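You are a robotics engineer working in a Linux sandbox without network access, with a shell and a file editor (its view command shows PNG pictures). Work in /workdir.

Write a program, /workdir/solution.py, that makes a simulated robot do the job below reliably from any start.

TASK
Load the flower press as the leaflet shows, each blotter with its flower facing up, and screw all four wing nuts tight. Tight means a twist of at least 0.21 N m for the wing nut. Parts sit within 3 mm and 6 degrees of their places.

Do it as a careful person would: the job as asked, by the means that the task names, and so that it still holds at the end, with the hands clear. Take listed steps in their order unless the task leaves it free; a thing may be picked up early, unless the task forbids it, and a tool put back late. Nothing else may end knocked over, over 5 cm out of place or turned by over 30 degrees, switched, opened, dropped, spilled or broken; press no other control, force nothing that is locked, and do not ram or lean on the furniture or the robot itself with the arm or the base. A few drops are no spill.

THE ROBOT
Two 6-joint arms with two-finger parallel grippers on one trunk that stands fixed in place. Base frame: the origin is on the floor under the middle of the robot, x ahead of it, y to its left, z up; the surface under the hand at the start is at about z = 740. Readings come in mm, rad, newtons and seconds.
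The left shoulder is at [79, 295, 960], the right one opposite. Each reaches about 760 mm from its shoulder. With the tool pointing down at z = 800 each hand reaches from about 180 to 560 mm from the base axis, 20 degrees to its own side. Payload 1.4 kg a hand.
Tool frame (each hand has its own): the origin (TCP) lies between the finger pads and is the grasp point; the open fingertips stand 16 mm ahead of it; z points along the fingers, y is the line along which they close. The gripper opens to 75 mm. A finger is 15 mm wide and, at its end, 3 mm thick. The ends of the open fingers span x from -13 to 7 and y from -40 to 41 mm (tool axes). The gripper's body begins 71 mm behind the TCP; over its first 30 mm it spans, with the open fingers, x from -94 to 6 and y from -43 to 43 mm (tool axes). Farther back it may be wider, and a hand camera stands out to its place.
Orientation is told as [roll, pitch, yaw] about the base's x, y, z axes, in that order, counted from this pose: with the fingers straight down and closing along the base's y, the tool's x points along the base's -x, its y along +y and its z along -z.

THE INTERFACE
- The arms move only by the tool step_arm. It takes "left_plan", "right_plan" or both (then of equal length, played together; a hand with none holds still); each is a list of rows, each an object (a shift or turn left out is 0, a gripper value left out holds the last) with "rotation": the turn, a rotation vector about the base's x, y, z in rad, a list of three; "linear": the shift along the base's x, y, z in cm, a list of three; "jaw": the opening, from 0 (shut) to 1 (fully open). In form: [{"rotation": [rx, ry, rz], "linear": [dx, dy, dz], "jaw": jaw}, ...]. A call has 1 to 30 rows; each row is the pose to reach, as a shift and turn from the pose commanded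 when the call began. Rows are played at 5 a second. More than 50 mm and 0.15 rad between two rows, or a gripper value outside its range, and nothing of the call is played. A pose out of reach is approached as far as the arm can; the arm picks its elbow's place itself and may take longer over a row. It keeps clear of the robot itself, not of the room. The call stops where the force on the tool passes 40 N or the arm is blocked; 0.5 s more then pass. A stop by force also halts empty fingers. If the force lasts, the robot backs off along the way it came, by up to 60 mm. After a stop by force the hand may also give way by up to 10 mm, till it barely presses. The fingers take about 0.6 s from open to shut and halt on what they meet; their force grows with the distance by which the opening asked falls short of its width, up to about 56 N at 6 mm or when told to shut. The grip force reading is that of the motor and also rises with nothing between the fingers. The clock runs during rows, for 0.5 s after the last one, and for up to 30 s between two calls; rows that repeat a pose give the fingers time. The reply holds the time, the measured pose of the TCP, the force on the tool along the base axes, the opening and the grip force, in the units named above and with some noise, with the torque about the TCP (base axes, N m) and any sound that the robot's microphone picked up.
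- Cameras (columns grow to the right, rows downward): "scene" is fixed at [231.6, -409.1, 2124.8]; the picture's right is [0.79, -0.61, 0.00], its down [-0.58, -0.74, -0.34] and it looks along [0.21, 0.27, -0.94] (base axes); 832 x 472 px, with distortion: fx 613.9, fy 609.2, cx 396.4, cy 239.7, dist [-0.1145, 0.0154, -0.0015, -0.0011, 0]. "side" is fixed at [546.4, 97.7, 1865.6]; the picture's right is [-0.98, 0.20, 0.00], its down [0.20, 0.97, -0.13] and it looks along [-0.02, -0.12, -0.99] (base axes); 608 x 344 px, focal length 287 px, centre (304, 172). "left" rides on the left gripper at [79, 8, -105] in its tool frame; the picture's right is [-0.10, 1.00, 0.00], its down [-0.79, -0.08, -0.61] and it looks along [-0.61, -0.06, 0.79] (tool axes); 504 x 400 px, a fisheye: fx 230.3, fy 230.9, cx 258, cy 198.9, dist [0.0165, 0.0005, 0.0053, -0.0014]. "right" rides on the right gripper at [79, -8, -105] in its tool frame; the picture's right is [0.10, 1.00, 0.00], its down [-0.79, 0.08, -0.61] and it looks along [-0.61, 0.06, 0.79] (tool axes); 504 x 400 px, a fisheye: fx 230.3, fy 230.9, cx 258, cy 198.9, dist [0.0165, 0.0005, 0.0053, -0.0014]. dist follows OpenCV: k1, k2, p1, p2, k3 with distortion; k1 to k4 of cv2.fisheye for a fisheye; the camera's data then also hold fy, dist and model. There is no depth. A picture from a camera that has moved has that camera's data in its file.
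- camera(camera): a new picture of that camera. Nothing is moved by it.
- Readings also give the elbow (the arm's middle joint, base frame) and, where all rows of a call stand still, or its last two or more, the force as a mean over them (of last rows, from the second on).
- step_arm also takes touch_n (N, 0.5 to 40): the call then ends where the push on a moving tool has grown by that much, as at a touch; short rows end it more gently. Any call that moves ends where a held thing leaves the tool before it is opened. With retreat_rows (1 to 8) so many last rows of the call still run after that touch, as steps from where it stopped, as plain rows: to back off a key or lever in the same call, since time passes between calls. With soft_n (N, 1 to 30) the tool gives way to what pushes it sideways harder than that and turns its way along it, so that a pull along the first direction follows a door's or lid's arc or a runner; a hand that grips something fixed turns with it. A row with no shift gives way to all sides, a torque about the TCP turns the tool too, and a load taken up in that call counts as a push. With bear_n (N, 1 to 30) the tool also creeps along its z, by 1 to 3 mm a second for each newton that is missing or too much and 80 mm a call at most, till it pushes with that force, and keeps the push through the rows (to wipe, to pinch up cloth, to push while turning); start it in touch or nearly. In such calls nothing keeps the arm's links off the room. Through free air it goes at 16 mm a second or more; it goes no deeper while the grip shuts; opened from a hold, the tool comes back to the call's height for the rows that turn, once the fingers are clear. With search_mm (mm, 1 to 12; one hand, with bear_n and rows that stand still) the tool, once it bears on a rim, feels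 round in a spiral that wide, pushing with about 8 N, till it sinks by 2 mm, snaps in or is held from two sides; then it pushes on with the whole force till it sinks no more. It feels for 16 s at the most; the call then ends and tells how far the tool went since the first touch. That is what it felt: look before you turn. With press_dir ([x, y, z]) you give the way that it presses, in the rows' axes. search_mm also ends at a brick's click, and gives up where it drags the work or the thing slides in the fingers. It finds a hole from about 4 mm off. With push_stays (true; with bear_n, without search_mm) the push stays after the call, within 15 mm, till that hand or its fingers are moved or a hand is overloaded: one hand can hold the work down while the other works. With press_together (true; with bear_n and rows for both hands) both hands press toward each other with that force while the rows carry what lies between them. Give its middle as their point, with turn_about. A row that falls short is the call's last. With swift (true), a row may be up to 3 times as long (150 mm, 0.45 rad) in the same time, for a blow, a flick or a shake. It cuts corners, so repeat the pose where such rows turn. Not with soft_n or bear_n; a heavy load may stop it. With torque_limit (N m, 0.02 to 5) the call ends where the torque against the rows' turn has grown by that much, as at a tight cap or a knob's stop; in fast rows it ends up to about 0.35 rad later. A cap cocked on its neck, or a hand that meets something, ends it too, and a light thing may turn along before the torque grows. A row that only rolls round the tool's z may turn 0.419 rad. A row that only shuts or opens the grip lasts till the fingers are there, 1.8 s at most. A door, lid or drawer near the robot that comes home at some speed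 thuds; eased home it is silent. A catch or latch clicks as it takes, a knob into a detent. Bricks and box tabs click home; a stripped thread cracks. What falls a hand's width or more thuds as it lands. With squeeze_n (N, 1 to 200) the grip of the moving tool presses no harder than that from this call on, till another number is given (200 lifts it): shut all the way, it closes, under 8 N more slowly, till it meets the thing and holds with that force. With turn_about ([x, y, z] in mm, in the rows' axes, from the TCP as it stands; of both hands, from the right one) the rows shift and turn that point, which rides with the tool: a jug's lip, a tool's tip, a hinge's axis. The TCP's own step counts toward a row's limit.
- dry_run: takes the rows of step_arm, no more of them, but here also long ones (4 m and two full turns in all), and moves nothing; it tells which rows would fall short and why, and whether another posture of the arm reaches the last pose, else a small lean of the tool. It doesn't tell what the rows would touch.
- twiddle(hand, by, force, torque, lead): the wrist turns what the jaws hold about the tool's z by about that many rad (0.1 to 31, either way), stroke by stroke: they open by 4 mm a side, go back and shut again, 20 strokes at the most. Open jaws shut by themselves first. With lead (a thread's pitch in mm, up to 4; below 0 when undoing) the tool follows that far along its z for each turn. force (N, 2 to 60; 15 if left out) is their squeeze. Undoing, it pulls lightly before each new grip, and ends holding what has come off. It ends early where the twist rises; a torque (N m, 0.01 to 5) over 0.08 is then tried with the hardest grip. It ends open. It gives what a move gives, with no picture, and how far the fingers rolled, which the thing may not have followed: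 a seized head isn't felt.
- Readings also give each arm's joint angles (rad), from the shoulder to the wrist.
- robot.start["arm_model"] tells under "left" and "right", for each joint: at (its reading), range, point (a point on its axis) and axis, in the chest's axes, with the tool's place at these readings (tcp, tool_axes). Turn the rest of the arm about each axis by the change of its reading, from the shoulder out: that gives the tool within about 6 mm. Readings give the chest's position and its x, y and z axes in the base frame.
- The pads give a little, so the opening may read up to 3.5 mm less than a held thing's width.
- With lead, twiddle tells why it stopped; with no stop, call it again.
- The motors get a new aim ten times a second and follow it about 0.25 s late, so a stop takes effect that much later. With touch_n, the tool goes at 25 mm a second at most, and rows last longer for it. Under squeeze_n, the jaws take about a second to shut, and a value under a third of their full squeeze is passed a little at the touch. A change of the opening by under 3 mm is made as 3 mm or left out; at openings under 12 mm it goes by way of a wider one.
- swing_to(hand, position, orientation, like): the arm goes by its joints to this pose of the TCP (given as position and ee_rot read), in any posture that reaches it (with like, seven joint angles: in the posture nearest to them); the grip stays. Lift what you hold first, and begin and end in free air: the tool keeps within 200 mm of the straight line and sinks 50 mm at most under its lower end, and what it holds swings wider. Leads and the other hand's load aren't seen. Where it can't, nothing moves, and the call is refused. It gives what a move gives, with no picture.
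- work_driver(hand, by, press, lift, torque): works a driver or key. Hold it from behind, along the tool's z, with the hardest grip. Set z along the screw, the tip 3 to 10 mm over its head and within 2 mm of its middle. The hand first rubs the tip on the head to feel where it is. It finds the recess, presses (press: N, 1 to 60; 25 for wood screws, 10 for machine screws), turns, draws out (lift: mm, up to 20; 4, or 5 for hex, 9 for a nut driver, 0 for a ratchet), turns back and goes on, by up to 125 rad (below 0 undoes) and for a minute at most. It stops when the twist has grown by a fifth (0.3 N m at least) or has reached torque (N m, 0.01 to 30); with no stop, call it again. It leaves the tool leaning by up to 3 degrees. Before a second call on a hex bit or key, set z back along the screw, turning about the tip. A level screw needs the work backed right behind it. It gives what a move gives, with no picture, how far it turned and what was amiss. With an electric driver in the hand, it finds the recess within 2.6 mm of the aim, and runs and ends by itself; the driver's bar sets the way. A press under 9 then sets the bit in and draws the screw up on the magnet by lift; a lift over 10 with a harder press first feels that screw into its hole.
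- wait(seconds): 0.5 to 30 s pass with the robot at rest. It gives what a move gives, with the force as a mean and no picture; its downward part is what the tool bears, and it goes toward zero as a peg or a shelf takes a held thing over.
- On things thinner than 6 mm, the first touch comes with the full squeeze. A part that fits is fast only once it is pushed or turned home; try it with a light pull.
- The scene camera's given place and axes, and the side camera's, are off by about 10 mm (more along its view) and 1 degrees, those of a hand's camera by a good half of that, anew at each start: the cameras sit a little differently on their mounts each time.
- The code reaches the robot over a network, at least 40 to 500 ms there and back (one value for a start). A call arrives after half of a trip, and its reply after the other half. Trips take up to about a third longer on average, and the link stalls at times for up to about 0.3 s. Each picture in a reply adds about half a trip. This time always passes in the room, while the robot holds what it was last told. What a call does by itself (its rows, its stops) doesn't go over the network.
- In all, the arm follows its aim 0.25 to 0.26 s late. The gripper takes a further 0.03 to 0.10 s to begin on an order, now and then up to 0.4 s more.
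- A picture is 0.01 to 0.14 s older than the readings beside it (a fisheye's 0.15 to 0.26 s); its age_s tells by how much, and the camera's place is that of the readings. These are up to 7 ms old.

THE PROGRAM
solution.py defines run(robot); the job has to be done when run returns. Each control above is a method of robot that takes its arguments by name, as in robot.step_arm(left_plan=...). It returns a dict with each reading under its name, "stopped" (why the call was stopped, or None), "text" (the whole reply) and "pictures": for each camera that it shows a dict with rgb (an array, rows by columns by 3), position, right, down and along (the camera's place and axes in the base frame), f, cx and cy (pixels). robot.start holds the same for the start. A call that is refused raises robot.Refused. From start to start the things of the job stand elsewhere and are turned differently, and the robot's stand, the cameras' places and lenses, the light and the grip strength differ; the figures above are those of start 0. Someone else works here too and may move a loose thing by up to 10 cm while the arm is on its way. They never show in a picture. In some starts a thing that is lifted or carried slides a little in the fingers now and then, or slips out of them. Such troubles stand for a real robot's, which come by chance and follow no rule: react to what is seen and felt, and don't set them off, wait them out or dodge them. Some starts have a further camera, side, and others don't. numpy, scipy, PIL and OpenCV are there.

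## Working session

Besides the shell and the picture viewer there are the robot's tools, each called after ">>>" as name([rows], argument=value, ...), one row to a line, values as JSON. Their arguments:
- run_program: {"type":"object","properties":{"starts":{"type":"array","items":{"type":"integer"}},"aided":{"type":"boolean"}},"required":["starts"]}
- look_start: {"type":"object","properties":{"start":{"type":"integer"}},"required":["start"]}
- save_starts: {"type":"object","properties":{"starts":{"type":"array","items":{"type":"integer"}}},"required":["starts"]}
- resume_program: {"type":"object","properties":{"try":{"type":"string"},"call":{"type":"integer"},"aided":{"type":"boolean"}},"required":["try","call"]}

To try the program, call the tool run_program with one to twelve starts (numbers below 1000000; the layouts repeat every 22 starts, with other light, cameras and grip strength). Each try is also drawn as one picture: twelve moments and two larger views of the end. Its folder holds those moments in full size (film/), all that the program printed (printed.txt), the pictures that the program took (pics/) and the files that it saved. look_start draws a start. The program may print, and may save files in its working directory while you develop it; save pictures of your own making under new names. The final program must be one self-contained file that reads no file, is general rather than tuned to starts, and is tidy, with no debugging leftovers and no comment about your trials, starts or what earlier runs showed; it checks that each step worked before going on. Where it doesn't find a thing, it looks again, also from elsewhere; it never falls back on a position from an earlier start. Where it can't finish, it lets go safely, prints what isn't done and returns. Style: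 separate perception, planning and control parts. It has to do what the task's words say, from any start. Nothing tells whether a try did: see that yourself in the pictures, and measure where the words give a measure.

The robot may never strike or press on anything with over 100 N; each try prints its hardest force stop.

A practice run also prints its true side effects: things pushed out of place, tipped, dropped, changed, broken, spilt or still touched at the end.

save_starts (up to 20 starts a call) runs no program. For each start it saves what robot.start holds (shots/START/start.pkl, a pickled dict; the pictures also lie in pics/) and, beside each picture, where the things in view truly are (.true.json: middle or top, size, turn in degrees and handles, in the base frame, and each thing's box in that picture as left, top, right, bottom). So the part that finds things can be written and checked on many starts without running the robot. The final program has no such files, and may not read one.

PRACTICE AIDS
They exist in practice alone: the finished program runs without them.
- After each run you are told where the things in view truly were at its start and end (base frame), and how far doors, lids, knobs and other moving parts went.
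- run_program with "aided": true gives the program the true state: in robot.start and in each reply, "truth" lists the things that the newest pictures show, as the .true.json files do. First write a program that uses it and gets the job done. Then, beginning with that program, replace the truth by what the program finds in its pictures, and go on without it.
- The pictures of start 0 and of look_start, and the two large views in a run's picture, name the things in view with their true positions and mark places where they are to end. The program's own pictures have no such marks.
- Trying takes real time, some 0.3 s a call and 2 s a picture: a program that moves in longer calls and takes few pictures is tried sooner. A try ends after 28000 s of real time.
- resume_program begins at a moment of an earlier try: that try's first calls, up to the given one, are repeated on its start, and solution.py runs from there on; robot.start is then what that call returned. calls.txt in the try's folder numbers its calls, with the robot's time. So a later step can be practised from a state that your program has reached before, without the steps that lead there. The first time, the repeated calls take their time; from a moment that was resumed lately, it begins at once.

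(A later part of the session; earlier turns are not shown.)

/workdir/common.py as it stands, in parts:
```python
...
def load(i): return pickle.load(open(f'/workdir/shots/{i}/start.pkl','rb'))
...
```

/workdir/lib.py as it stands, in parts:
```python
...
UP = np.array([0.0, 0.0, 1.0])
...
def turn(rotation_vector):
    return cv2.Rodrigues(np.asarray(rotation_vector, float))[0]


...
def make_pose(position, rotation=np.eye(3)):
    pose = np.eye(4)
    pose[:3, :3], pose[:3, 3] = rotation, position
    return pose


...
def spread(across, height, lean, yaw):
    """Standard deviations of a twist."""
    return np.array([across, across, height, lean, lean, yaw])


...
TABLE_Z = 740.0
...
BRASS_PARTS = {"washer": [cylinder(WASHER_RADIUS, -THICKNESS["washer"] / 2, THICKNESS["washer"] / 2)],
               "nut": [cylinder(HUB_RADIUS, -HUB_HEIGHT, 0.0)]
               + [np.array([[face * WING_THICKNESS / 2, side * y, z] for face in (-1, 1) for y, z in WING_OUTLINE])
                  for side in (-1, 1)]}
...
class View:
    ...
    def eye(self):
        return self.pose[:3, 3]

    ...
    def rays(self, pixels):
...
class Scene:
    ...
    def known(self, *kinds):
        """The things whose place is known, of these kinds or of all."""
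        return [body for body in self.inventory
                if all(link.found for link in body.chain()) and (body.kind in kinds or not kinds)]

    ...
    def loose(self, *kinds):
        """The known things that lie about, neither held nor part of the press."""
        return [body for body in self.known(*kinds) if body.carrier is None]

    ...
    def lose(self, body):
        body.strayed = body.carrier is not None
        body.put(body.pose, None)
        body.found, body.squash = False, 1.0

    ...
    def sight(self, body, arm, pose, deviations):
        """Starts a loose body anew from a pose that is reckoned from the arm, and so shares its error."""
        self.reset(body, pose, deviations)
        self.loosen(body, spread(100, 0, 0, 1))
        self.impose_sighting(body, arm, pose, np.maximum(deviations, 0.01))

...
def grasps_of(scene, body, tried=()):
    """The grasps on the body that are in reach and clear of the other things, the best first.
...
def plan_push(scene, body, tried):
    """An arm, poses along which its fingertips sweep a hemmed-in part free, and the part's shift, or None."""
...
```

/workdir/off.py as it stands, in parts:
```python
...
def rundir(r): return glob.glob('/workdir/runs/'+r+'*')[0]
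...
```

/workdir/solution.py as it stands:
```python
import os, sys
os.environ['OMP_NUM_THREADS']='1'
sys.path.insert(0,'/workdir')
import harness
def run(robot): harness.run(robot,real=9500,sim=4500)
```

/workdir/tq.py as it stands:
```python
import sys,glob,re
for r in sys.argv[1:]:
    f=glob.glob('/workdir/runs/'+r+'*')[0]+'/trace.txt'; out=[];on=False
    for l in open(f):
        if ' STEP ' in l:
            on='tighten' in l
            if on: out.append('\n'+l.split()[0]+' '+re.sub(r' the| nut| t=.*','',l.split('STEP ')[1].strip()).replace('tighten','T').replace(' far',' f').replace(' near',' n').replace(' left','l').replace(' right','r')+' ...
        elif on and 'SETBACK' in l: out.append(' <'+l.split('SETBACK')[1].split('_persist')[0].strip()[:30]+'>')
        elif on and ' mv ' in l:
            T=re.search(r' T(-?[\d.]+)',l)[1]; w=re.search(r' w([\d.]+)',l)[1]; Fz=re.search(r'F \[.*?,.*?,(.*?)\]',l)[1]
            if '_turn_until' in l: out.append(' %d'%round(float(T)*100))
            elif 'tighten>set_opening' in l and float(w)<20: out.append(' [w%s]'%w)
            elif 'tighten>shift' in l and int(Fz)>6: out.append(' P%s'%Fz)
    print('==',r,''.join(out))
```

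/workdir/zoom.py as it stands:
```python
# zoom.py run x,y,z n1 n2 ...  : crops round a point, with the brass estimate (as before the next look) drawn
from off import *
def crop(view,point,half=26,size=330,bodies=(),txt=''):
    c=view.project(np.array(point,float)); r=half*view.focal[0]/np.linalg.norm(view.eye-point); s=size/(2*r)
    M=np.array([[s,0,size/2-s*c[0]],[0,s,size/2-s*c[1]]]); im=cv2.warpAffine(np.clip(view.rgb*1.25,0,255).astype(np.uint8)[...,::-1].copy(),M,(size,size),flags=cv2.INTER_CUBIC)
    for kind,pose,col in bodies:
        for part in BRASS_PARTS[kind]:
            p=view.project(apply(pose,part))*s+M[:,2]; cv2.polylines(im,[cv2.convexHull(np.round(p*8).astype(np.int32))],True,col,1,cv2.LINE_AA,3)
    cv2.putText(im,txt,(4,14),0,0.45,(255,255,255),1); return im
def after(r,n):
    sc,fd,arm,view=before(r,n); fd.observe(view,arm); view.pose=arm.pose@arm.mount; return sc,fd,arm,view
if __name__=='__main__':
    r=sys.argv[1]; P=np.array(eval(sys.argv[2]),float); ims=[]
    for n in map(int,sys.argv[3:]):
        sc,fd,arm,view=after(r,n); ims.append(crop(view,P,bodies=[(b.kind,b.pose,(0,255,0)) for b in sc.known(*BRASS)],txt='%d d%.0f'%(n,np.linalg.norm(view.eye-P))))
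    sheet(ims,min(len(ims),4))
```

View /workdir/v/a.png

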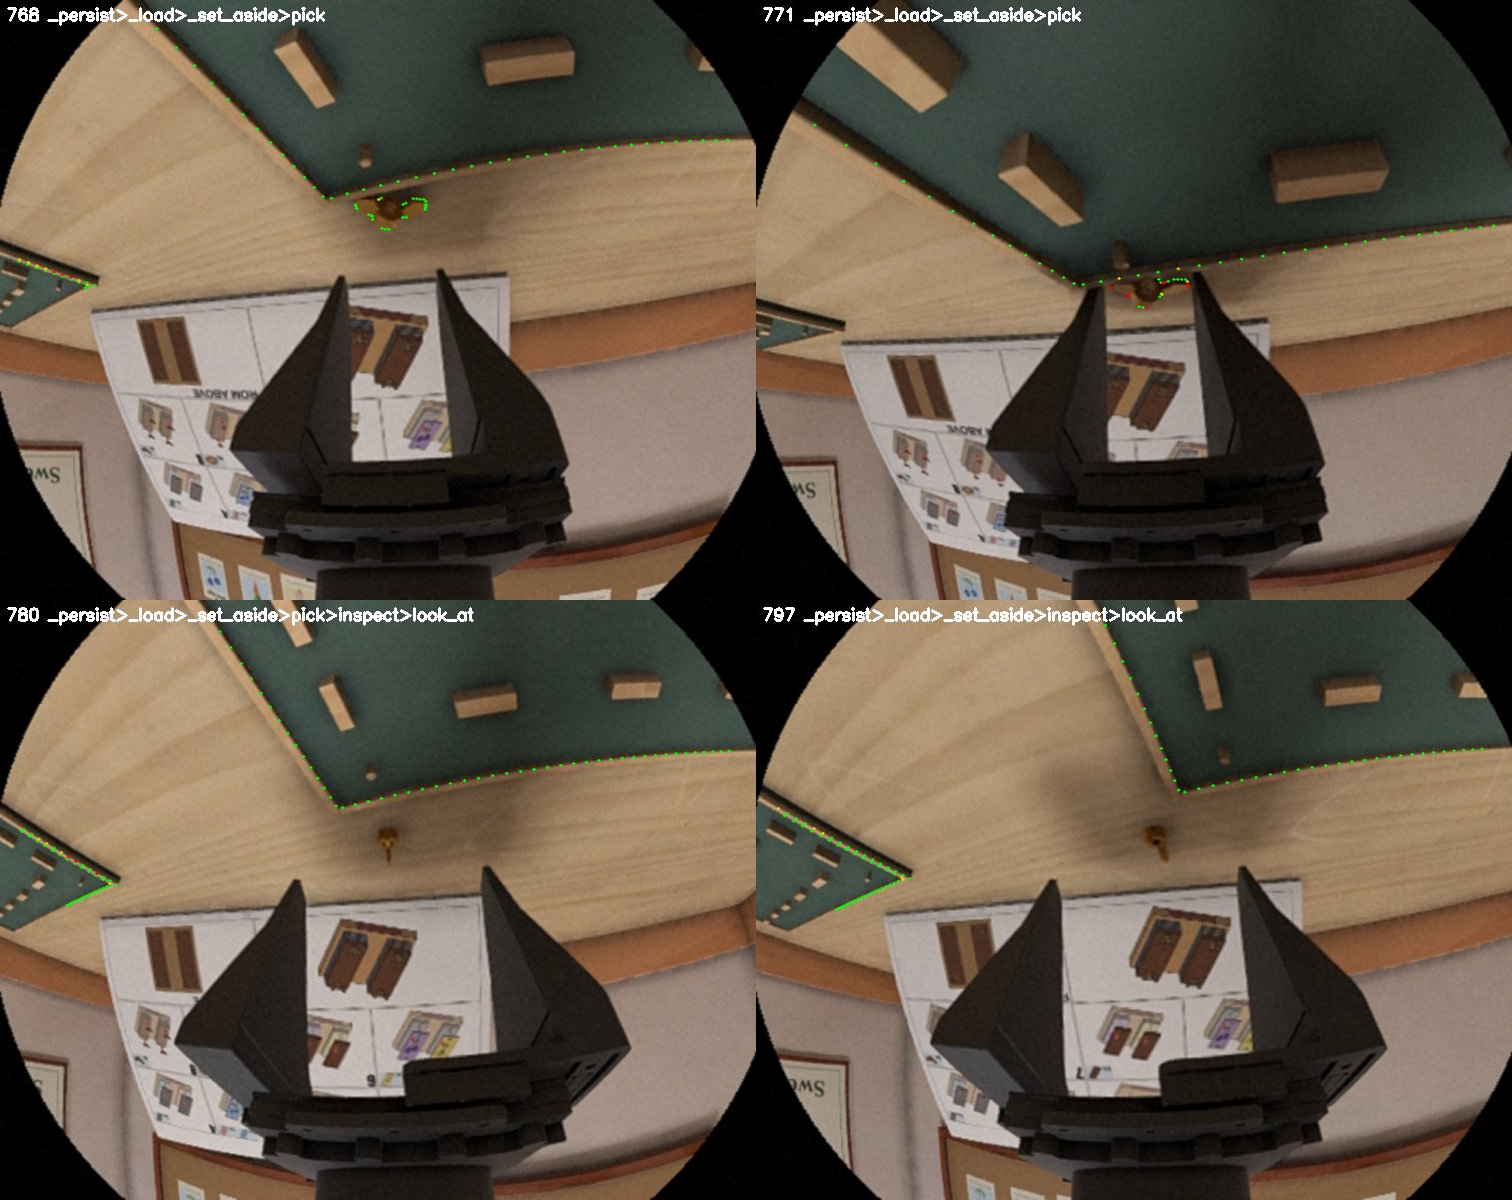

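```bash
cd /workdir; grep -m3 "+nut" runs/044_start163/trace.txt | cut -c1-220; sed -n 1,233p src/p1_model.py | grep -vE "^\s*$" | sed -n 1,60p; grep -n "def lies_over" -A12 src/p*.py; python - <<'E'
import json,glob
for s in range(22):
    T={}
    for f in glob.glob(f'/workdir/shots/{s}/**/*.true.json',recursive=True):
        d=json.load(open(f)); d=d if isinstance(d,list) else d.get('things',d)
        for t in d: T[(t['name'],tuple(t.get('centre',t.get('middle',[0]))))]=t
    print(s,[(n[:7],[int(v) for v in c]) for (n,c),t in T.items() if 'leaf' in n or ('nut' in n and c[2]!=753) or ('washer' in n and c[2]!=754)])
E
```

```text
#30 look l _persist>survey>look_at +washer[522,81,754] +nut[482,81,753] +washer[562,82,754] | bas0.82 inn1.6/0.1 A90WWN 1.0s
#32 look l _persist>survey>look_at +nut[643,80,746] | bas0.64 inn1.0/0.1 A81N 0.6s
#35 look r _persist>survey>look_at +nut[611,-185,753] +washer[571,-187,754] +washer[530,-189,754] | bas0.56 pur0.42 boa0.17 inn5.1/0.1 A64PPWWN 1.7s
# ======================================================================================
# The kit and the hand: shapes, colours and the leaflet's recipe
# ======================================================================================
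# The layers from the bottom up, for the left and for the right stack.
LAYERS = (("felt", "felt"), ("pink", "blue"), ("felt", "felt"), ("yellow", "purple"), ("board", "board"))
BLOTTERS = ("yellow", "pink", "purple", "blue")
PLATES = ("felt", "board") + BLOTTERS
BRASS = ("washer", "nut")
INVENTORY = ("tray", "tray", "base") + sum(LAYERS, ()) + BRASS * 4
TABLE_Z = 740.0
PLATE_LENGTH, PLATE_WIDTH, HOLE_X, HOLE_RADIUS = 140.0, 46.0, 58.0, 3.6
THICKNESS = {"felt": 6.0, "board": 12.0, "yellow": 4.0, "pink": 4.0, "purple": 4.0, "blue": 4.0, "washer": 2.0}
BASE_LENGTH, BASE_WIDTH, BASE_HEIGHT = 160.0, 150.0, 22.0
STUD_Y, STUD_RADIUS, STUD_TOP = 44.0, 2.9, 68.0
WASHER_RADIUS, WASHER_BORE = 9.0, 3.5
HUB_RADIUS, HUB_HEIGHT, NUT_BORE, WING_THICKNESS, WING_TIP_Z = 6.4, 8.0, 3.0, 2.8, 4.0
WING_OUTLINE = np.array([(5.5, -5.5), (10.5, -3.5), (14.3, 0.0), (15.5, 4.0), (14.7, 8.0), (9.2, 8.0), (5.5, 1.5)])
NUT_REST_LEANS = (0.0, 1.57, 2.13)
TRAY_X, TRAY_Y, TRAY_RIM, TRAY_FLOOR, TRAY_HEIGHT, TRAY_REST = 80.0, 187.5, 5.0, 5.0, 9.0, 13.0
# The table stands between two walls. The arms go so far beyond a tray's middle, or the robot's until that is known.
ROOM_PAST_TRAY, LEAST_SIDE_ROOM = 272.0, 440.0
SMALL_PARTS_Y, PLATE_SEATS_Y, RISER_X = -162.5, -107.5 + 66.0 * np.arange(5), 35.0
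PEGS_X = {"washer": (-20.0, 20.0), "nut": (-60.0, 60.0)}
# Colours as multiples of the table's, which cancels the light and the camera's cast.
COLOURS = {"felt": (0.70, 0.80, 1.02), "board": (0.67, 0.54, 0.51), "yellow": (1.10, 1.17, 0.99),
           "pink": (1.05, 0.96, 1.33), "purple": (0.86, 0.86, 1.47), "blue": (0.78, 1.04, 1.57),
           "wood": (1.05, 1.01, 0.99), "lining": (0.27, 0.38, 0.42), "steel": (0.66, 0.72, 0.89),
           "hub": (0.72, 0.56, 0.30), "finger": (0.22, 0.24, 0.27)}
# A finger at levels along the tool's z: x of its back, and its thickness. Its front is flat.
FINGER_Z = np.array([16.0, 13.0, 8.0, 0.0, -10.0, -20.0, -30.0, -40.0, -50.0, -60.0, -70.0])
FINGER_BACK = np.array([-5.8, -8.3, -13.1, -19.2, -25.4, -31.9, -38.2, -45.9, -52.0, -58.0, -64.0])
FINGER_THICKNESS = np.array([2.6, 3.3, 4.1, 5.5, 7.2, 11.1, 15.3, 19.5, 23.5, 25.4, 26.0])
FINGER_FRONT, FINGER_TIP, FULL_OPENING = 6.8, 16.0, 75.0
# The fingertips touch a little beyond the end of the outline that the camera sees.
FINGER_REACH = 18.3
def finger_at(levels):
    """The x of a finger's back, and its thickness, at these levels."""
    return tuple(np.interp(-levels, -FINGER_Z, values) for values in (FINGER_BACK, FINGER_THICKNESS))
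def hand_boxes(opening):
    """Boxes, in the tool frame, that enclose the fingers and the gripper's body."""
    boxes = [box((-94, 7), (-52, 52), (-160, -68))]
    for side, level in itertools.product((-1, 1), range(len(FINGER_Z) - 1)):
        inner = side * opening / 2
        boxes.append(box((FINGER_BACK[level + 1], FINGER_FRONT), (inner, inner + side * FINGER_THICKNESS[level + 1]),
                         FINGER_Z[level:level + 2]))
    return np.array(boxes)
class Edges:
    """Points on the borders of level faces, each with the way out of its face."""
    def __init__(self, points, outward, colour, needs_wall=False):
        self.points, self.outward = np.asarray(points, float), np.asarray(outward, float)
        self.colour, self.needs_wall = colour, needs_wall
    @classmethod
    def rectangle(cls, half_x, half_y, z, colour, sense=1, step=4.0, **options):
        points, outward = [], []
        for axis, (reach, span) in enumerate([(half_x, half_y), (half_y, half_x)]):
            for side, along in itertools.product((-1, 1), np.linspace(2.5 - span, span - 2.5, int(2 * span / step))):
                points.append([side * reach, along, z] if axis == 0 else [along, side * reach, z])
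                outward.append(np.eye(3)[axis] * side * sense)
        return cls(points, outward, colour, **options)
    @classmethod
src/p1_model.py:192:def lies_over(body):
src/p1_model.py-193-    """Whether the body is a nut on its side or a washer on its edge."""
src/p1_model.py-194-    return body.kind == "nut" and lean_of(body.pose) > 0.5 or on_edge(body.kind, body.pose)
src/p1_model.py-195-
src/p1_model.py-196-
src/p1_model.py-197-class Relief:
src/p1_model.py-198-    """A map of how high the given things stand over the table."""
src/p1_model.py-199-
src/p1_model.py-200-    ORIGIN, SIZE = np.array([100.0, -750.0]), (700, 1500)
src/p1_model.py-201-
src/p1_model.py-202-    def __init__(self, bodies, elsewhere=()):
src/p1_model.py-203-        """Elsewhere are further things, each as a pose and a body that is thought to stand there."""
src/p1_model.py-204-        self.heights = np.full(self.SIZE, TABLE_Z, np.float32)
0 []
1 []
2 []
3 []
4 [('wing nu', [540, 113, 751])]
5 []
6 []
7 []
8 []
9 []
10 []
11 [('wing nu', [340, 324, 746])]
12 []
13 [('wing nu', [435, -23, 746])]
14 []
15 [('wing nu', [552, 107, 751])]
16 []
17 []
18 [('wing nu', [464, 208, 751])]
19 []
20 []
21 []
```

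```bash
cd /workdir; cat > cov.py <<'E'
from off import *
import harness
n,job=pickle.load(open(rundir('044_start163')+'/c/0757.pkl','rb')); sc=job.scene
kind=sys.argv[1]; lean=float(sys.argv[2])
b=sc.loose('nut')[0]
if kind=='washer':
    sc.lose(b); b=sc.known('washer')[0]; sc.lose(b)
for x in eval(sys.argv[3]):
    row=[]
    for y in eval(sys.argv[4]):
        s=''
        for yaw in (np.arange(6)*np.pi/6 if lean==0 else np.arange(8)*np.pi/4)[:1 if kind=='washer' else 9]:
            R=turn(UP*yaw)@turn([0,lean,0]); P=make_pose([x,y,TABLE_Z-(np.vstack(BRASS_PARTS[kind])@R[2]).min()],R)
            sc.sight(b,sc.arms['left'],P,spread(1,1,.01,.01))
            g=grasps_of(sc,b)
            s+=('G' if g[0].firmness>.5 else 'g') if g else 'p' if plan_push(sc,b,[]) else '.'
        row.append(s)
    print(x,*row,flush=True)
E
python - <<'E'
from zoom import *
sc,fd,arm,view=after('044_start163',780)
for p in ((103,917),(487,892)): 
    r=view.rays(np.array([p[0]/1.5,(p[1]-600)/1.5])); print(view.eye+r*(TABLE_Z-view.eye[2])/r[...,2])
print([t.position for t in sc.known('tray')])
E
export OMP_NUM_THREADS=1; time python cov.py nut 0 "(630,650,670,690)" "(-300,-150,0,75,200)" & python cov.py washer 0 "(630,650,670,690)" "(-300,-150,0,75,200)" > /tmp/w.txt; python cov.py nut 1.57 "(630,650,670,690)" "(-300,-150,0,75,200)" >> /tmp/w.txt; wait; cat /tmp/w.txt
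```

```text
[ 682.47 -280.46  740.  ]
[777.52 128.76 740.  ]
[array([543.37, 242.63, 740.  ]), array([ 550.41, -350.44,  740.  ])]
630 gGG.GG gGGppG pppppG G...Gg Gg..GG
650 GGpppG GGpppp ppp.pp GppppG GGppGG
670 GGpppG GGpppp ...... pppppG GGpppG
690 G.ppp. ...... ...... ...... GppppG
630 . g g . .
650 g g p g g
670 g g . g g
690 g . . . g
630 .ggg.ggg GGgG.GgG GGGGGGGG GgGg.gG. GgGg.gGg
650 GGGGGGGG GGGGGGGG GGGGGGGG GGGGGGGG GGGGGGGG
670 GGGGGGGG GGGGGGGG ........ GGGGGGGG GGGGGGGG
690 GGGGGGGG ..G.GG.. ........ .GGGG.G. GGGGGGGG
real	1m19.672s
user	1m18.823s
sys	0m0.515s
```

```bash
cd /workdir; sed -n '/^class Scene/,$p' src/p3_scene.py; sed -n '/^class Body/,$p' src/p1_model.py
```

```text
class Scene:
    """The arms and the kit's things, with the joint covariance of all their states."""

    def __init__(self, start):
        self.covariance = np.zeros((0, 0))
        self.arms = {name: Arm(start["arm_model"][name], np.array(start["chest position"]),
                               self._new_block(Arm.DEVIATION.ravel())) for name in ("left", "right")}
        self.inventory = [Body(kind, self._new_block(np.zeros(6))) for kind in INVENTORY]
        self.base = self.inventory[INVENTORY.index("base")]
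        self.members = [*self.arms.values(), *self.inventory]

    def _new_block(self, deviations):
        size = len(self.covariance)
        self.covariance = np.pad(self.covariance, (0, len(deviations)))
        self.covariance[size:, size:] = np.diag(deviations ** 2)
        return slice(size, size + len(deviations))

    def arms_near(self, point):
        """The arms, first the one on the point's side."""
        return sorted(self.arms.values(), key=lambda arm: abs(arm.points[0, 1] - point[1]))

    def known(self, *kinds):
        """The things whose place is known, of these kinds or of all."""
        return [body for body in self.inventory
                if all(link.found for link in body.chain()) and (body.kind in kinds or not kinds)]

    def missing(self, *kinds):
        """The things whose place isn't known, first those that have strayed from a hand or from the press."""
        bodies = [body for body in self.inventory if not body.found and (body.kind in kinds or not kinds)]
        return sorted(bodies, key=lambda body: not body.strayed)

    def loose(self, *kinds):
        """The known things that lie about, neither held nor part of the press."""
        return [body for body in self.known(*kinds) if body.carrier is None]

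    def riding_on(self, carrier):
        """The body and all that has been put on it."""
        return [body for body in self.inventory if carrier in body.chain()]

    def relief(self, *left_out):
        return Relief([body for body in self.known() if body not in left_out and not isinstance(body.carrier, Arm)])

    def reset(self, body, pose, deviations, carrier=None):
        """Gives a body a new pose and carrier, with deviations in the carrier's axes, and forgets the old."""
        body.put(pose, carrier)
        body.found, body.misses = True, 0
        least_freedom = spread(4, 4, 0.12, 0.08) if isinstance(carrier, Arm) else spread(4, 0, 0, 0.05)
        body.freedom = np.maximum(deviations, least_freedom)
        self.covariance[body.block] = self.covariance[:, body.block] = 0
        self.loosen(body, deviations)

    def loosen(self, body, deviations):
        self.covariance[body.block, body.block] += np.diag(np.square(deviations))

    def lose(self, body):
        body.strayed = body.carrier is not None
        body.put(body.pose, None)
        body.found, body.squash = False, 1.0

    def memento(self):
        return self.covariance.copy(), [member.state() for member in self.members]

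    def go_back(self, memento, change=None):
        """Returns to an earlier estimate, with a change of its states if one is given."""
        self.covariance = memento[0].copy()
        change = np.zeros(len(self.covariance)) if change is None else change
        for member, state in zip(self.members, memento[1]):
            member.restore(state, change[member.block])

    def _impose(self, rows, surprise, deviations):
        noise = np.diag(np.square(deviations))
        gain = self.covariance @ rows.T @ np.linalg.inv(rows @ self.covariance @ rows.T + noise)
        self.go_back(self.memento(), gain @ surprise)
        self.covariance -= gain @ rows @ self.covariance

    def impose_height(self, body, point, height, deviation):
        """Takes in that a point of the body, given in its frame, is at this height."""
        place = apply(body.pose, point)
        rows = np.zeros((1, len(self.covariance)))
        rows[0, body.block] = np.r_[UP, np.cross(place - body.position, UP)] @ body.twist_per_change()
        self._impose(rows, [height - place[2]], [deviation])

    def impose_sighting(self, body, arm, pose, deviations):
        """Takes in a loose body's place and heading on the table, as reckoned from the arm."""
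        rows, twists = np.zeros((6, len(self.covariance))), arm.twist_per_change()
        rows[:, body.block], rows[:, arm.block] = np.eye(6), -twists
        rows[:3, arm.block] -= np.cross(twists[3:].T, body.position - arm.position).T
        self._impose(rows[PLANAR], twist_between(body.pose, pose)[PLANAR], deviations[PLANAR])

    def sight(self, body, arm, pose, deviations):
        """Starts a loose body anew from a pose that is reckoned from the arm, and so shares its error."""
        self.reset(body, pose, deviations)
        self.loosen(body, spread(100, 0, 0, 1))
        self.impose_sighting(body, arm, pose, np.maximum(deviations, 0.01))

    def arm_moved(self, arm, angles):
        """Takes new joint readings; what was learned for the old posture alone fades."""
        change = angles - arm.angles
        kept = 0.996 * np.exp(-change @ change / 0.5) if np.abs(change).max() > 1.5e-3 else 1.0
        local = slice(arm.block.stop - 6, arm.block.stop)
        self.covariance[local] *= kept
        self.covariance[:, local] *= kept
        self.covariance[local, local] += np.diag((1 - kept ** 2) * Arm.DEVIATION[5] ** 2)
        arm.errors = arm.errors * np.array([1, 1, 1, 1, 1, kept])[:, None]
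        arm.set_angles(angles)

    def unsettle(self, arm, times):
        """Allows for the arm being further off at its present posture than usual, as under a load."""
        local = slice(arm.block.stop - 6, arm.block.stop)
        self.covariance[local, local] += np.diag((times * Arm.DEVIATION[5]) ** 2)

    def blockers(self):
        return [(body.pose, body.boxes) for body in self.known()] + [arm.shape() for arm in self.arms.values()]

    def view_from(self, arm, picture):
        """The picture as a view, with its reference colour taken from the bare table in it."""
        view = View(picture, arm.pose @ arm.mount, arm.table_colour)
        view.blockers = self.blockers()
        across = np.arange(-260.0, 261.0, 13.0)
        points = grid(view.eye[0] + 60 + across, view.eye[1] + across, TABLE_Z).reshape(-1, 3)
        points = points[view.shows(view.project(points)) & (points[:, 0] > 220) & (points[:, 0] < 650)]
        points = points[view.unhidden(points + UP)]
        if len(points):
            colours = view.sample(view.project(points)[None])[0]
            colours = colours[view.likeness(colours, "wood", 1.3) > 0.3]
            if len(colours) > 40:
                view.table_colour = arm.table_colour = np.median(colours, axis=0)
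        return view

    def absorb(self, view, arm, bodies, least_support=0.4):
        """Refines the estimate by these bodies' edges in the view, and notes how well each is borne out.

        The result is the share of the edges that the picture bears out; nothing changes if that is too low.
        """
        memento = self.memento()
        values, vectors = np.linalg.eigh(self.covariance)
        root = (vectors * np.sqrt(np.maximum(values, 0)))[:, values > 1e-14]
        size = root.shape[1]
        arm_twists = arm.twist_per_change()

        def settle(guess):
            self.go_back(memento, root @ guess[:size])
            view.pose, view.blockers = arm.pose @ arm.mount, self.blockers()

        def linearise():
            """The probes, and how they move with the unknowns and with each body's blur and shift in this picture."""
            probes = lay_probes(view, bodies)
            if probes is None:
                return None, None
            motion, flaws = np.zeros((len(probes.points), len(root))), np.zeros((len(probes.points), 3 * len(bodies)))
            motion[:, arm.block] = -probes.motion(arm.position) @ arm_twists
            for index in np.unique(probes.owners):
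                rows = probes.owners == index
                flaws[rows, 3 * index:3 * index + 3] = np.c_[np.full(rows.sum(), 0.4), 0.15 * probes.across[rows]]
                for link in bodies[index].chain():
                    twists = arm_twists if link is arm else link.twist_per_change()
                    motion[rows, link.block] += probes.motion(link.position)[rows] @ twists
            return probes, np.hstack([motion @ root, flaws])

        for body in bodies:
            body.seen = body.support = 0.0
        guess = np.zeros(size + 3 * len(bodies))
        settle(guess)
        probes, motion = linearise()
        if probes is None:
            return 0.0
        doubt = np.percentile(np.linalg.norm(motion[:, :size], axis=1), 80)
        if doubt > 0.8:
            guess[:size] = probes.search(int(min(4 + 3 * doubt, 45))).best_guess(motion[:, :size])
        for scales in ((2.5, 1.8), (1.3, 1.0), (0.8, 0.7, 0.7)):
            settle(guess)
            probes, motion = linearise()
            if probes is None:
                settle(0 * guess)
                return 0.0
            probes.search(5)
            start = motion[:, :size] @ guess[:size]
            for scale in scales:
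                targets, weights = probes.match(motion @ guess - start, scale)
                information = motion.T * weights @ motion + np.eye(len(guess))
                guess = np.linalg.solve(information, motion.T @ (weights * (targets + start)))

        weights = probes.match(motion @ guess - start, 1.5)[1]
        for body in bodies:
            own = np.array([body in other.chain() for other in bodies])[probes.owners]
            body.seen = probes.weight[own].sum()
            body.support = weights[own].sum() / max(body.seen, 1e-9)
        support = weights.sum() / probes.weight.sum()
        settle(guess * (support >= least_support))
        if support >= least_support:
            self.covariance = root @ np.linalg.inv(information)[:size, :size] @ root.T
        return support


class Body:
    """A rigid thing. Its pose is kept relative to its carrier: the table (None), the base or an arm."""

    def __init__(self, kind, block):
        self.kind, self.block = kind, block
        self.boxes, self.edges = shape_of(kind)
        self.parts = BRASS_PARTS.get(kind) or [corners(one_box) for one_box in self.boxes]
        self.points = np.vstack(self.parts)
        self.found, self.strayed, self.misses, self.freedom = False, False, 0, np.zeros(6)
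        self.seen, self.support, self.squash = 0.0, 0.0, 1.0
        self.put(np.eye(4), None)

    def put(self, pose, carrier):
        self.carrier = carrier
        self.local = squared_up(inverse(carrier.pose) @ pose if carrier else pose)

    @property
    def pose(self):
        return self.carrier.pose @ self.local if self.carrier else self.local

    @property
    def position(self):
        return self.pose[:3, 3]

    def chain(self):
        """The body and all that carries it."""
        link = self
        while link:
            yield link
            link = link.carrier

    def state(self):
        return self.local

    def restore(self, state, change):
        self.local = nudged(state, change)

    def twist_per_change(self):
        """How the body's twist in the base frame follows from a change of its state."""
        return np.kron(np.eye(2), self.carrier.pose[:3, :3] if self.carrier else np.eye(3))


def on_edge(kind, pose):
    return kind == "washer" and lean_of(pose) > 0.75


def lies_over(body):
    """Whether the body is a nut on its side or a washer on its edge."""
    return body.kind == "nut" and lean_of(body.pose) > 0.5 or on_edge(body.kind, body.pose)


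class Relief:
    """A map of how high the given things stand over the table."""

    ORIGIN, SIZE = np.array([100.0, -750.0]), (700, 1500)

    def __init__(self, bodies, elsewhere=()):
        """Elsewhere are further things, each as a pose and a body that is thought to stand there."""
        self.heights = np.full(self.SIZE, TABLE_Z, np.float32)
        things = [(body.pose, body) for body in bodies] + list(elsewhere)
        parts = [apply(pose, part) for pose, body in things for part in body.parts]
        for part in sorted(parts, key=lambda part: part[:, 2].max()):
            fill_outline(self.heights, (part[:, :2] - self.ORIGIN)[:, ::-1], float(part[:, 2].max()))
        self._widened = {0: self.heights}
        self._gaps = None

    def _at(self, image, points):
        cells = np.clip(np.round(points[..., :2] - self.ORIGIN).astype(int), 0, np.array(self.SIZE) - 1)
        return image[cells[..., 0], cells[..., 1]]

    def height(self, points, within=0):
        """The highest top within so many whole mm of each point."""
        if within not in self._widened:
            disc = cv2.getStructuringElement(cv2.MORPH_ELLIPSE, (2 * within + 1,) * 2)
            self._widened[within] = cv2.dilate(self.heights, disc)
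        return self._at(self._widened[within], points)

    def gap(self, points):
        """Distance from each point to the nearest thing, below 0 inside one."""
        if self._gaps is None:
            bare = (self.heights < TABLE_Z + 1).astype(np.uint8)
            self._gaps = cv2.distanceTransform(bare, cv2.DIST_L2, 5) - cv2.distanceTransform(1 - bare, cv2.DIST_L2, 5)
        return self._at(self._gaps, points)

    def gap_to(self, body):
        return self.gap(apply(body.pose, body.points)).min()
```

```bash
cd /workdir; for s in 154 155 156 157 158 168 169 170 174 175; do echo "== $s"; grep -E "PICK.*lean([1-9][0-9])|PUT|PUSH|INSPECT|SETBACK" runs/044_start$s/trace.txt | sed -E 's/ _persist\S*//; s/ (along0|ahead0)//g' | cut -c1-130; done; python tq.py 044_start{154,155,156,157,158,168,169,170,174,175}
```

```text
== 154
#724 INSPECT nut [631.6,-123.4,746.8] lean86 roll23 sup0.95
#724 PICK nut [632,-123,747] lean86 R pitch0.72 lift3.1 firm0.76 slack13 width28.1 ahead4 head0.32  gr
#740 INSPECT nut [630.9,-123.5,746.7] lean88 roll22 sup0.76
#740 SETBACK the fingers didn't get hold of the nut
#743 PICK nut [631,-123,747] lean88 R pitch0.54 lift1.1 firm0.98 slack13 width8.0 ahead2 head0.27 HUB 
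#757 PUT nut [350.8,-226.6,746.7] lean123 roll3 pitch0.73 yaw-0.01 tilt-0.56 low740.4 tips746.8
#765 INSPECT nut [347.6,-226.5,745.4] lean123 roll-1 sup0.95
#765 PICK nut [348,-227,745] lean123 R pitch-0.60 lift6.2 firm0.78 slack13 width31.0 ahead-1 head1.57  gr
#783 PUT nut [378.8,-211.3,750.4] lean35 roll0 pitch0.98 yaw-0.00 tilt-0.01 low740.1 tips741.2
#791 INSPECT nut [369.5,-211.9,748.0] lean0 roll-0 sup0.74
== 155
#746 INSPECT nut [325.3,-202.8,746.4] lean91 roll0 sup0.92
#746 PICK nut [325,-203,746] lean91 R pitch0.01 lift0.0 firm0.98 slack13 width8.0 head-1.30 HUB 
#760 PUT nut [320.4,-270.1,746.1] lean124 roll-2 pitch0.00 yaw0.01 tilt-0.55 low739.9 tips745.9
#769 INSPECT nut [319.3,-270.6,745.5] lean123 roll-1 sup0.90
#769 PICK nut [319,-271,745] lean123 R pitch-0.60 lift6.1 firm0.84 slack13 width31.0 ahead-1 head1.63  gr
#785 PUT nut [349.8,-298.8,750.5] lean35 roll1 pitch0.98 yaw-0.26 tilt0.00 low740.3 tips742.9
#793 INSPECT nut [341.0,-293.7,748.0] lean1 roll-0 sup0.79
#998 SETBACK the pads don't lie on the nut's hub
== 156
#616 SETBACK the nut isn't where it was seen
#626 INSPECT nut [629.5,81.6,746.5] lean91 roll-1 sup0.77
#626 PICK nut [630,82,746] lean91 L pitch0.72 lift3.7 firm1.00 slack13 width31.0 ahead1 head-0.00  gr
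#640 PUT nut [334.4,209.8,749.1] lean122 roll-0 pitch0.19 yaw0.00 tilt0.00 low743.6 tips739.4
#648 INSPECT nut [331.7,212.9,746.4] lean92 roll-4 sup0.87
#655 INSPECT nut [612.2,-73.2,745.6] lean122 roll-1 sup0.93
#655 PICK nut [612,-73,746] lean122 R pitch0.72 lift0.0 firm0.79 slack13 width10.0 ahead2 head0.58 HUB 
#669 PUT nut [366.7,-270.5,746.5] lean120 roll4 pitch0.74 yaw-0.03 tilt-0.55 low740.2 tips745.4
#677 INSPECT nut [370.5,-269.0,745.5] lean122 roll-0 sup0.94
#677 PICK nut [371,-269,745] lean122 R pitch-0.60 lift6.1 firm0.96 slack13 width31.0 ahead-1 head1.54  gr
#692 PUT nut [380.8,-224.9,750.4] lean34 roll1 pitch0.99 yaw-0.00 tilt0.01 low740.2 tips742.9
#700 INSPECT nut [373.9,-224.6,748.0] lean1 roll0 sup0.77
#802 PICK nut [331,213,747] lean91 L pitch0.01 lift0.0 firm0.98 slack13 width8.0 head-1.56 HUB 
#817 PUT nut [336.4,210.1,747.9] lean121 roll-3 pitch-0.13 yaw-0.26 tilt-0.55 low741.8 tips748.2
#825 INSPECT nut [337.0,209.3,745.4] lean123 roll-1 sup0.94
#825 PICK nut [337,209,745] lean123 L pitch-0.60 lift6.2 firm0.85 slack13 width31.0 ahead-1 head1.34  gr
#839 PUT nut [365.6,224.0,751.0] lean34 roll1 pitch0.98 yaw-0.00 tilt-0.00 low740.8 tips743.0
#847 INSPECT nut [357.5,223.1,748.1] lean2 roll1 sup0.78
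== 157
#771 INSPECT nut [576.4,-78.3,751.4] lean92 roll-3 sup0.91
#771 PICK nut [576,-78,751] lean92 R pitch0.63 lift1.1 firm1.00 slack13 width8.0 ahead2 head-0.26 HUB 
#786 PUT nut [364.0,-226.7,745.3] lean122 roll-0 pitch0.52 yaw0.01 tilt-0.56 low739.8 tips745.1
#794 INSPECT nut [363.5,-226.0,745.5] lean124 roll-0 sup0.95
#794 PICK nut [363,-226,745] lean124 R pitch-0.60 lift6.2 firm0.95 slack13 width31.0 ahead-1 head1.60  gr
#809 PUT nut [366.0,-195.1,750.0] lean35 roll2 pitch0.99 yaw0.01 tilt-0.00 low739.8 tips742.6
#817 INSPECT nut [354.5,-191.4,748.0] lean1 roll-1 sup0.79
== 158
#636 INSPECT nut [542.9,113.9,751.4] lean90 roll1 sup0.75
#636 PICK nut [543,114,751] lean90 L pitch0.19 lift0.0 firm1.00 slack13 width8.0 head-1.04 HUB 
#655 PUT nut [335.2,209.5,745.3] lean120 roll-1 pitch0.31 yaw-0.00 tilt-0.56 low739.7 tips745.6
#663 INSPECT nut [332.9,210.7,745.4] lean122 roll1 sup0.87
#663 PICK nut [333,211,745] lean122 L pitch-0.60 lift6.2 firm0.94 slack13 width31.0 ahead-1 head1.54  gr
#678 PUT nut [350.1,210.8,748.7] lean35 roll1 pitch0.99 yaw0.26 tilt0.00 low738.5 tips741.9
#686 INSPECT nut [341.0,210.0,748.0] lean1 roll1 sup0.78
#793 INSPECT nut [583.4,194.2,746.7] lean89 roll21 sup0.80
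#793 PICK nut [583,194,747] lean89 L pitch0.28 lift0.0 firm0.97 slack13 width8.0 head0.02 HUB 
#810 PUT nut [349.4,209.1,744.6] lean120 roll2 pitch0.53 yaw-0.00 tilt-0.56 low738.8 tips744.3
#818 INSPECT nut [348.0,210.8,745.4] lean124 roll-1 sup0.92
#818 PICK nut [348,211,745] lean124 L pitch-0.60 lift6.3 firm0.81 slack13 width31.0 ahead-1 head1.57  gr
#833 PUT nut [351.2,210.5,748.5] lean36 roll0 pitch0.98 yaw0.26 tilt0.00 low738.3 tips741.7
#841 INSPECT nut [337.5,209.5,748.0] lean2 roll1 sup0.78
== 168
== 169
#645 INSPECT nut [554.8,107.8,751.4] lean92 roll0 sup0.56
#645 PICK nut [555,108,751] lean92 L pitch0.37 lift0.1 firm1.00 slack13 width8.0 ahead1 head-0.19 HUB 
#659 PUT nut [319.1,227.8,746.7] lean122 roll0 pitch0.23 yaw-0.00 tilt0.56 low741.2 tips747.6
#668 INSPECT nut [316.2,230.2,746.4] lean91 roll3 sup0.71
#674 INSPECT nut [583.9,179.7,746.7] lean89 roll21 sup0.67
#674 PICK nut [316,230,746] lean91 L pitch0.01 lift0.0 firm0.98 slack13 width8.0 head0.47 HUB 
#691 PUT nut [304.8,270.6,746.2] lean124 roll0 pitch-0.07 yaw-0.00 tilt0.56 low740.4 tips746.5
#700 INSPECT nut [304.1,270.2,745.4] lean122 roll-0 sup0.93
#700 PUSH nut [584,179,747] [17,17,0] [749, 749, 749, 749, 740]
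#713 INSPECT nut [587.4,183.6,746.7] lean90 roll20 sup0.89
#713 PICK nut [587,184,747] lean90 L pitch-0.25 lift0.0 firm1.00 slack7 width8.0 head1.57 HUB 
#731 PUT nut [336.0,209.5,746.7] lean122 roll-2 pitch-0.06 yaw-0.00 tilt-0.55 low740.7 tips745.7
#739 INSPECT nut [336.5,209.2,745.5] lean124 roll-1 sup0.89
#739 PICK nut [336,209,745] lean124 L pitch-0.60 lift6.2 firm0.90 slack13 width31.0 ahead-1 head1.59  gr
#754 PUT nut [350.0,178.8,748.1] lean34 roll-0 pitch0.98 yaw-0.26 tilt0.00 low737.9 tips740.0
#762 INSPECT nut [340.8,182.3,747.9] lean1 roll-1 sup0.79
#867 PICK nut [304,270,746] lean124 L pitch-0.60 lift5.8 firm1.00 slack13 width31.0 ahead-1 head-1.53  gr
#883 PUT nut [350.0,270.3,748.5] lean33 roll-1 pitch0.98 yaw0.27 tilt-0.00 low738.4 tips740.9
#891 INSPECT nut [345.6,269.2,748.0] lean1 roll1 sup0.71
== 170
#709 INSPECT nut [607.5,106.9,751.7] lean88 roll20 sup0.83
#709 PUSH nut [608,107,752] [0,12,0] [754, 749, 749, 749]
#723 INSPECT nut [609.4,119.5,751.6] lean89 roll20 sup0.84
#723 PICK nut [609,120,752] lean89 L pitch0.63 lift3.6 firm0.48 slack7 width29.2 ahead-2 head-0.50  gr
#737 PUT nut [333.4,210.5,750.6] lean24 roll-10 pitch-0.61 yaw0.01 tilt0.01 low740.7 tips746.9
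#745 INSPECT nut [337.8,213.9,748.0] lean2 roll-1 sup0.72
== 174
== 175
#42 INSPECT nut [438.8,-78.6,746.4] lean89 roll1 sup0.36
#42 PICK nut [439,-79,746] lean89 R pitch0.01 lift3.4 firm0.31 slack13 width8.0 head1.51 HUB 
#45 SETBACK the nut isn't where it should be
#54 INSPECT nut [377.4,-62.0,745.4] lean122 roll-0 sup0.93
#54 PICK nut [377,-62,745] lean122 R pitch0.01 lift4.4 firm1.00 slack13 width31.0 head-0.20  gr
#68 PUT nut [290.3,-196.1,746.1] lean121 roll-0 pitch0.10 yaw0.00 tilt-0.00 low740.6 tips739.3
#76 INSPECT nut [290.5,-196.5,745.5] lean123 roll-0 sup0.94
#645 PICK nut [290,-195,747] lean124 R pitch-0.60 lift5.2 firm1.00 slack13 width31.0 ahead-2 head-0.01  gr
#660 PUT nut [379.6,-192.0,751.9] lean35 roll1 pitch0.98 yaw0.01 tilt0.01 low741.6 tips742.2
#668 INSPECT nut [369.7,-188.6,748.0] lean2 roll1 sup0.69
== 044_start154 
#891 T fl: [w11.7] 9 6 9 9 18 8 0 -1 10 10 14 17 P12 26 21 28 23 24 31 32 32 38
#937 T nl: [w11.7] 5 13 7 10 13 15 9 5 0 0 17 13 P15 23 27 24 26 22 29 30 33 37
#979 T fr: [w11.7] 10 13 12 13 10 -1 -4 -12 3 17 22 P11 23 24 26 25 29 31 32 35 35
#1022 T nr: [w11.7] 10 8 10 12 12 13 6 2 0 5 13 18 P17 24 20 32 29 36 34
#1058 reT fl: [w11.7] 10 7 0 0 4 23 P13 39 37
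#1083 reT nl: [w11.7] 14 4 -3 -3 3 33 P17 34 37
#1106 reT fr: [w11.7] 16 9 6 3 2 18 30 P11 36 39
#1133 reT nr: [w11.7] 14 4 2 -3 2 24 P15 36 40
== 044_start155 
#889 T fl: [w11.6] 9 3 3 7 0 2 1 2 6 1 6 4 4 3 2 3 6 13 10 7 10 12 15 16 P10 19 26 24 25 25 27 33 33 39
#944 T nl: [w11.6] 7 7 10 13 13 28 P15 9 3 -3 -1 10 18 26 25 27 29 32 31 35 30 [w4.8] <the pads don't lie on the nut'> [w11.6] 13 12 -1 -2 5 16 33 P12 21 38 39
#1027 T fr: [w11.6] 12 5 3 -1 -3 14 16 P12 19 19 25 21 29 30 28 31 34 37
#1067 T nr: [w11.7] 8 7 6 3 2 13 13 15 15 17 P20 21 23 22 25 28 31 32 32 37
#1106 reT fl: [w11.6] 10 7 -3 -3 -2 26 P11 40 36
#1132 reT nl: [w11.6] 16 4 1 -1 0 23 P13 42 48
#1155 reT fr: [w11.6] 9 7 -1 -3 5 26 P12 36 43
#1182 reT nr: [w11.6] 13 5 5 0 18 28 P17 43 42
== 044_start156 
#944 T fl: [w11.7] 7 13 9 3 3 -3 14 21 P12 20 18 23 25 29 27 30 37 33
#982 T nl: [w11.7] 6 5 11 12 9 13 13 11 -2 7 21 P12 20 26 27 30 28 30 34 34 37
#1024 T fr: [w11.7] 13 13 14 15 12 5 2 12 18 24 P11 23 28 31 33 29 37 33
#1061 T nr: [w11.7] 6 7 4 7 8 9 12 18 9 6 1 11 17 27 P15 18 23 24 31 25 28 31 33 39
#1105 reT fl: [w11.7] 20 P13 12 8 1 9 39 38
#1128 reT nl: [w11.7] 11 13 6 -2 21 P16 38 44
#1150 reT fr: [w11.7] 14 7 3 5 25 P10 36 33
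#1173 reT nr: [w11.7] 21 P14 15 8 2 10 41 40
== 044_start157 
#918 T fl: [w11.9] 17 9 7 0 10 29 P13 42
#940 T nl: [w11.6] 10 7 15 16 P16 6 4 -3 2 12 23 16 19 24 29 28 29 21 [w11.6] 14 11 8 4 6 28 P20 42
#1001 T fr: [w11.9] 6 20 P11 16 14 3 3 1 14 15 26 20 28 24 33 31 [w11.6] 16 16 P12 6 1 8 28 35 42
#1060 T nr: [w11.9] 13 12 14 16 P15 9 8 4 2 14 22 17 23 28 22 31 33 31 39
#1097 reT fl: [w11.6] 20 P13 11 11 5 -2 17 36 35
#1124 reT nl: [w11.9] 14 12 5 1 17 24 P17 42
#1145 reT fr: [w11.6] 8 12 -3 0 27 P11 42 39
#1170 reT nr: [w11.9] 18 11 5 0 11 29 P15 19 37 42
== 044_start158 
#937 T fl: [w11.8] 7 9 9 9 13 13 12 5 0 0 18 18 P12 22 18 22 25 27 29 27 36 37
#978 T nl: [w11.8] 8 3 10 11 7 11 13 8 2 -2 10 11 12 17 17 P16 25 31 31 31 28 33 40
#1020 T fr: [w11.5] 3 7 7 6 0 2 7 11 17 14 P13 23 18 27 22 28 25 31 33 34 37
#1064 T nr: [w11.8] 4 8 6 4 6 6 -1 1 5 12 10 13 17 P15 17 21 26 23 26 24 25 32 29 31 41
#1110 reT fl: [w11.5] 7 2 -3 -7 -10 5 29 P13 43 36
#1137 reT nl: [w11.8] 12 7 5 0 11 28 P16 41 42
#1160 reT fr: [w11.8] 11 9 6 1 12 26 P12 37 39
#1184 reT nr: [w11.8] 7 6 0 -4 14 35 P16 48
== 044_start168 
#811 T fl: [w11.7] 10 13 12 9 6 -3 10 13 15 15 18 P12 16 23 24 36 32 26 32 36 35
#853 T nl: [w11.7] 9 10 16 12 20 P13 11 5 0 5 23 21 20 25 29 31 28 38 35
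#894 T fr: [w11.7] 9 9 17 17 P11 11 4 -5 2 19 20 22 29 29 32 32 40
#928 T nr: [w11.7] 8 4 10 10 11 12 12 13 15 14 5 4 3 17 14 P15 30 26 32 32 36 34
#968 reT fl: [w11.7] 18 10 6 1 7 31 P12 41
#990 reT nl: [w11.7] 14 8 5 6 17 29 P17 38
#1011 reT fr: [w11.7] 13 9 9 4 20 P11 37 39
#1035 reT nr: [w11.7] 19 19 P14 13 7 1 6 33 28 40 37
== 044_start169 
#989 T fl: [w11.5] 10 11 14 10 4 1 -4 10 16 18 P13 20 22 25 30 32 30 32 32 37
#1031 T nl: [w11.8] 5 6 2 10 8 10 3 8 2 -1 8 5 11 14 17 P14 17 25 28 27 30 28 33 33 37
#1080 T fr: [w11.8] 7 7 12 11 4 -3 -4 9 11 14 20 P13 23 25 32 30 34 35
#1116 T nr: [w11.8] 1 6 5 8 2 8 6 4 3 -1 1 4 11 14 16 P16 20 17 20 28 29 29 33 30 38 39
#1161 reT fl: [w11.5] 2 3 -1 -11 -5 17 32 P12 39
#1187 reT nl: [w11.5] 17 10 4 3 1 30 P16 32 32 31 37 43
#1218 reT fr: [w11.8] 15 8 1 -3 15 25 P13 37 29 39 39
#1246 reT nr: [w11.5] 11 5 0 -5 19 40 P16 38
== 044_start170 
#844 T fl: [w11.8] 6 13 8 10 9 4 9 17 19 P14 20 26 23 29 32 32 30 33 35 37
#886 T nl: [w11.8] 6 2 2 5 6 6 11 9 14 13 10 5 7 12 20 P12 24 26 22 25 28 31 35 36
#931 T fr: [w11.8] 10 3 5 7 22 P12 44 37
#956 T nr: [w11.8] 9 4 9 8 12 8 12 10 9 4 1 15 19 P14 20 24 19 22 14 36 35
#992 reT fl: [w11.8] 15 13 8 4 4 21 P14 37 39
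#1017 reT nl: [w11.8] 14 10 6 -1 18 25 P18 36 39
#1042 reT fr: [w11.8] 14 10 4 -1 20 P12 44 38
#1065 reT nr: [w11.8] 16 14 P15 8 3 0 37 42
== 044_start174 
#806 T fl: [w11.8] 14 17 P13 14 -2 3 2 15 19 20 24 28 27 30 47
#840 T nl: [w11.5] 11 10 14 10 13 -3 7 17 14 P22 25 26 25 27 29 36 31 31 38
#881 T fr: [w11.5] 12 14 13 17 P13 13 6 0 2 15 20 19 27 26 23 27 44
#918 T nr: [w11.5] 5 1 5 16 11 19 21 P20 22 24 24 22 27 32 34 36
#952 reT fl: [w11.8] 19 11 5 -1 9 30 P13 33 42
#975 reT nl: [w11.8] 15 18 P21 3 -3 4 29 37 38
#999 reT fr: [w11.8] 20 P11 13 4 1 4 26 33 36
#1023 reT nr: [w11.8] 20 P18 6 3 -1 8 31 38
== 044_start175 
#874 T fl: [w11.8] 9 0 7 6 3 10 4 6 6 8 9 14 9 5 0 2 9 16 17 P14 22 25 25 29 27 28 29 37 35
#924 T nl: [w11.8] 2 6 2 7 2 8 8 9 9 7 0 3 10 12 11 15 [w11.8] 4 1 2 13 13 25 P21 23 22 22 22 26 29 32 36 37
#986 T fr: [w11.8] 3 3 5 8 6 10 12 12 2 -2 -3 13 13 18 P11 11 24 21 27 27 32 25 34 33 33 33 36
#1036 T nr: [w11.8] 8 12 7 9 7 1 4 13 13 12 19 P14 19 28 14 31 32 35 38
#1072 reT fl: [w11.8] 10 6 3 -6 6 29 P12 35 40
#1096 reT nl: [w11.8] 9 6 -3 -2 18 30 P16 37
#1117 reT fr: [w11.8] 4 3 -3 7 28 P12 32 36 35
#1144 reT nr: [w11.8] 10 7 -2 1 30 P14 33 39
```

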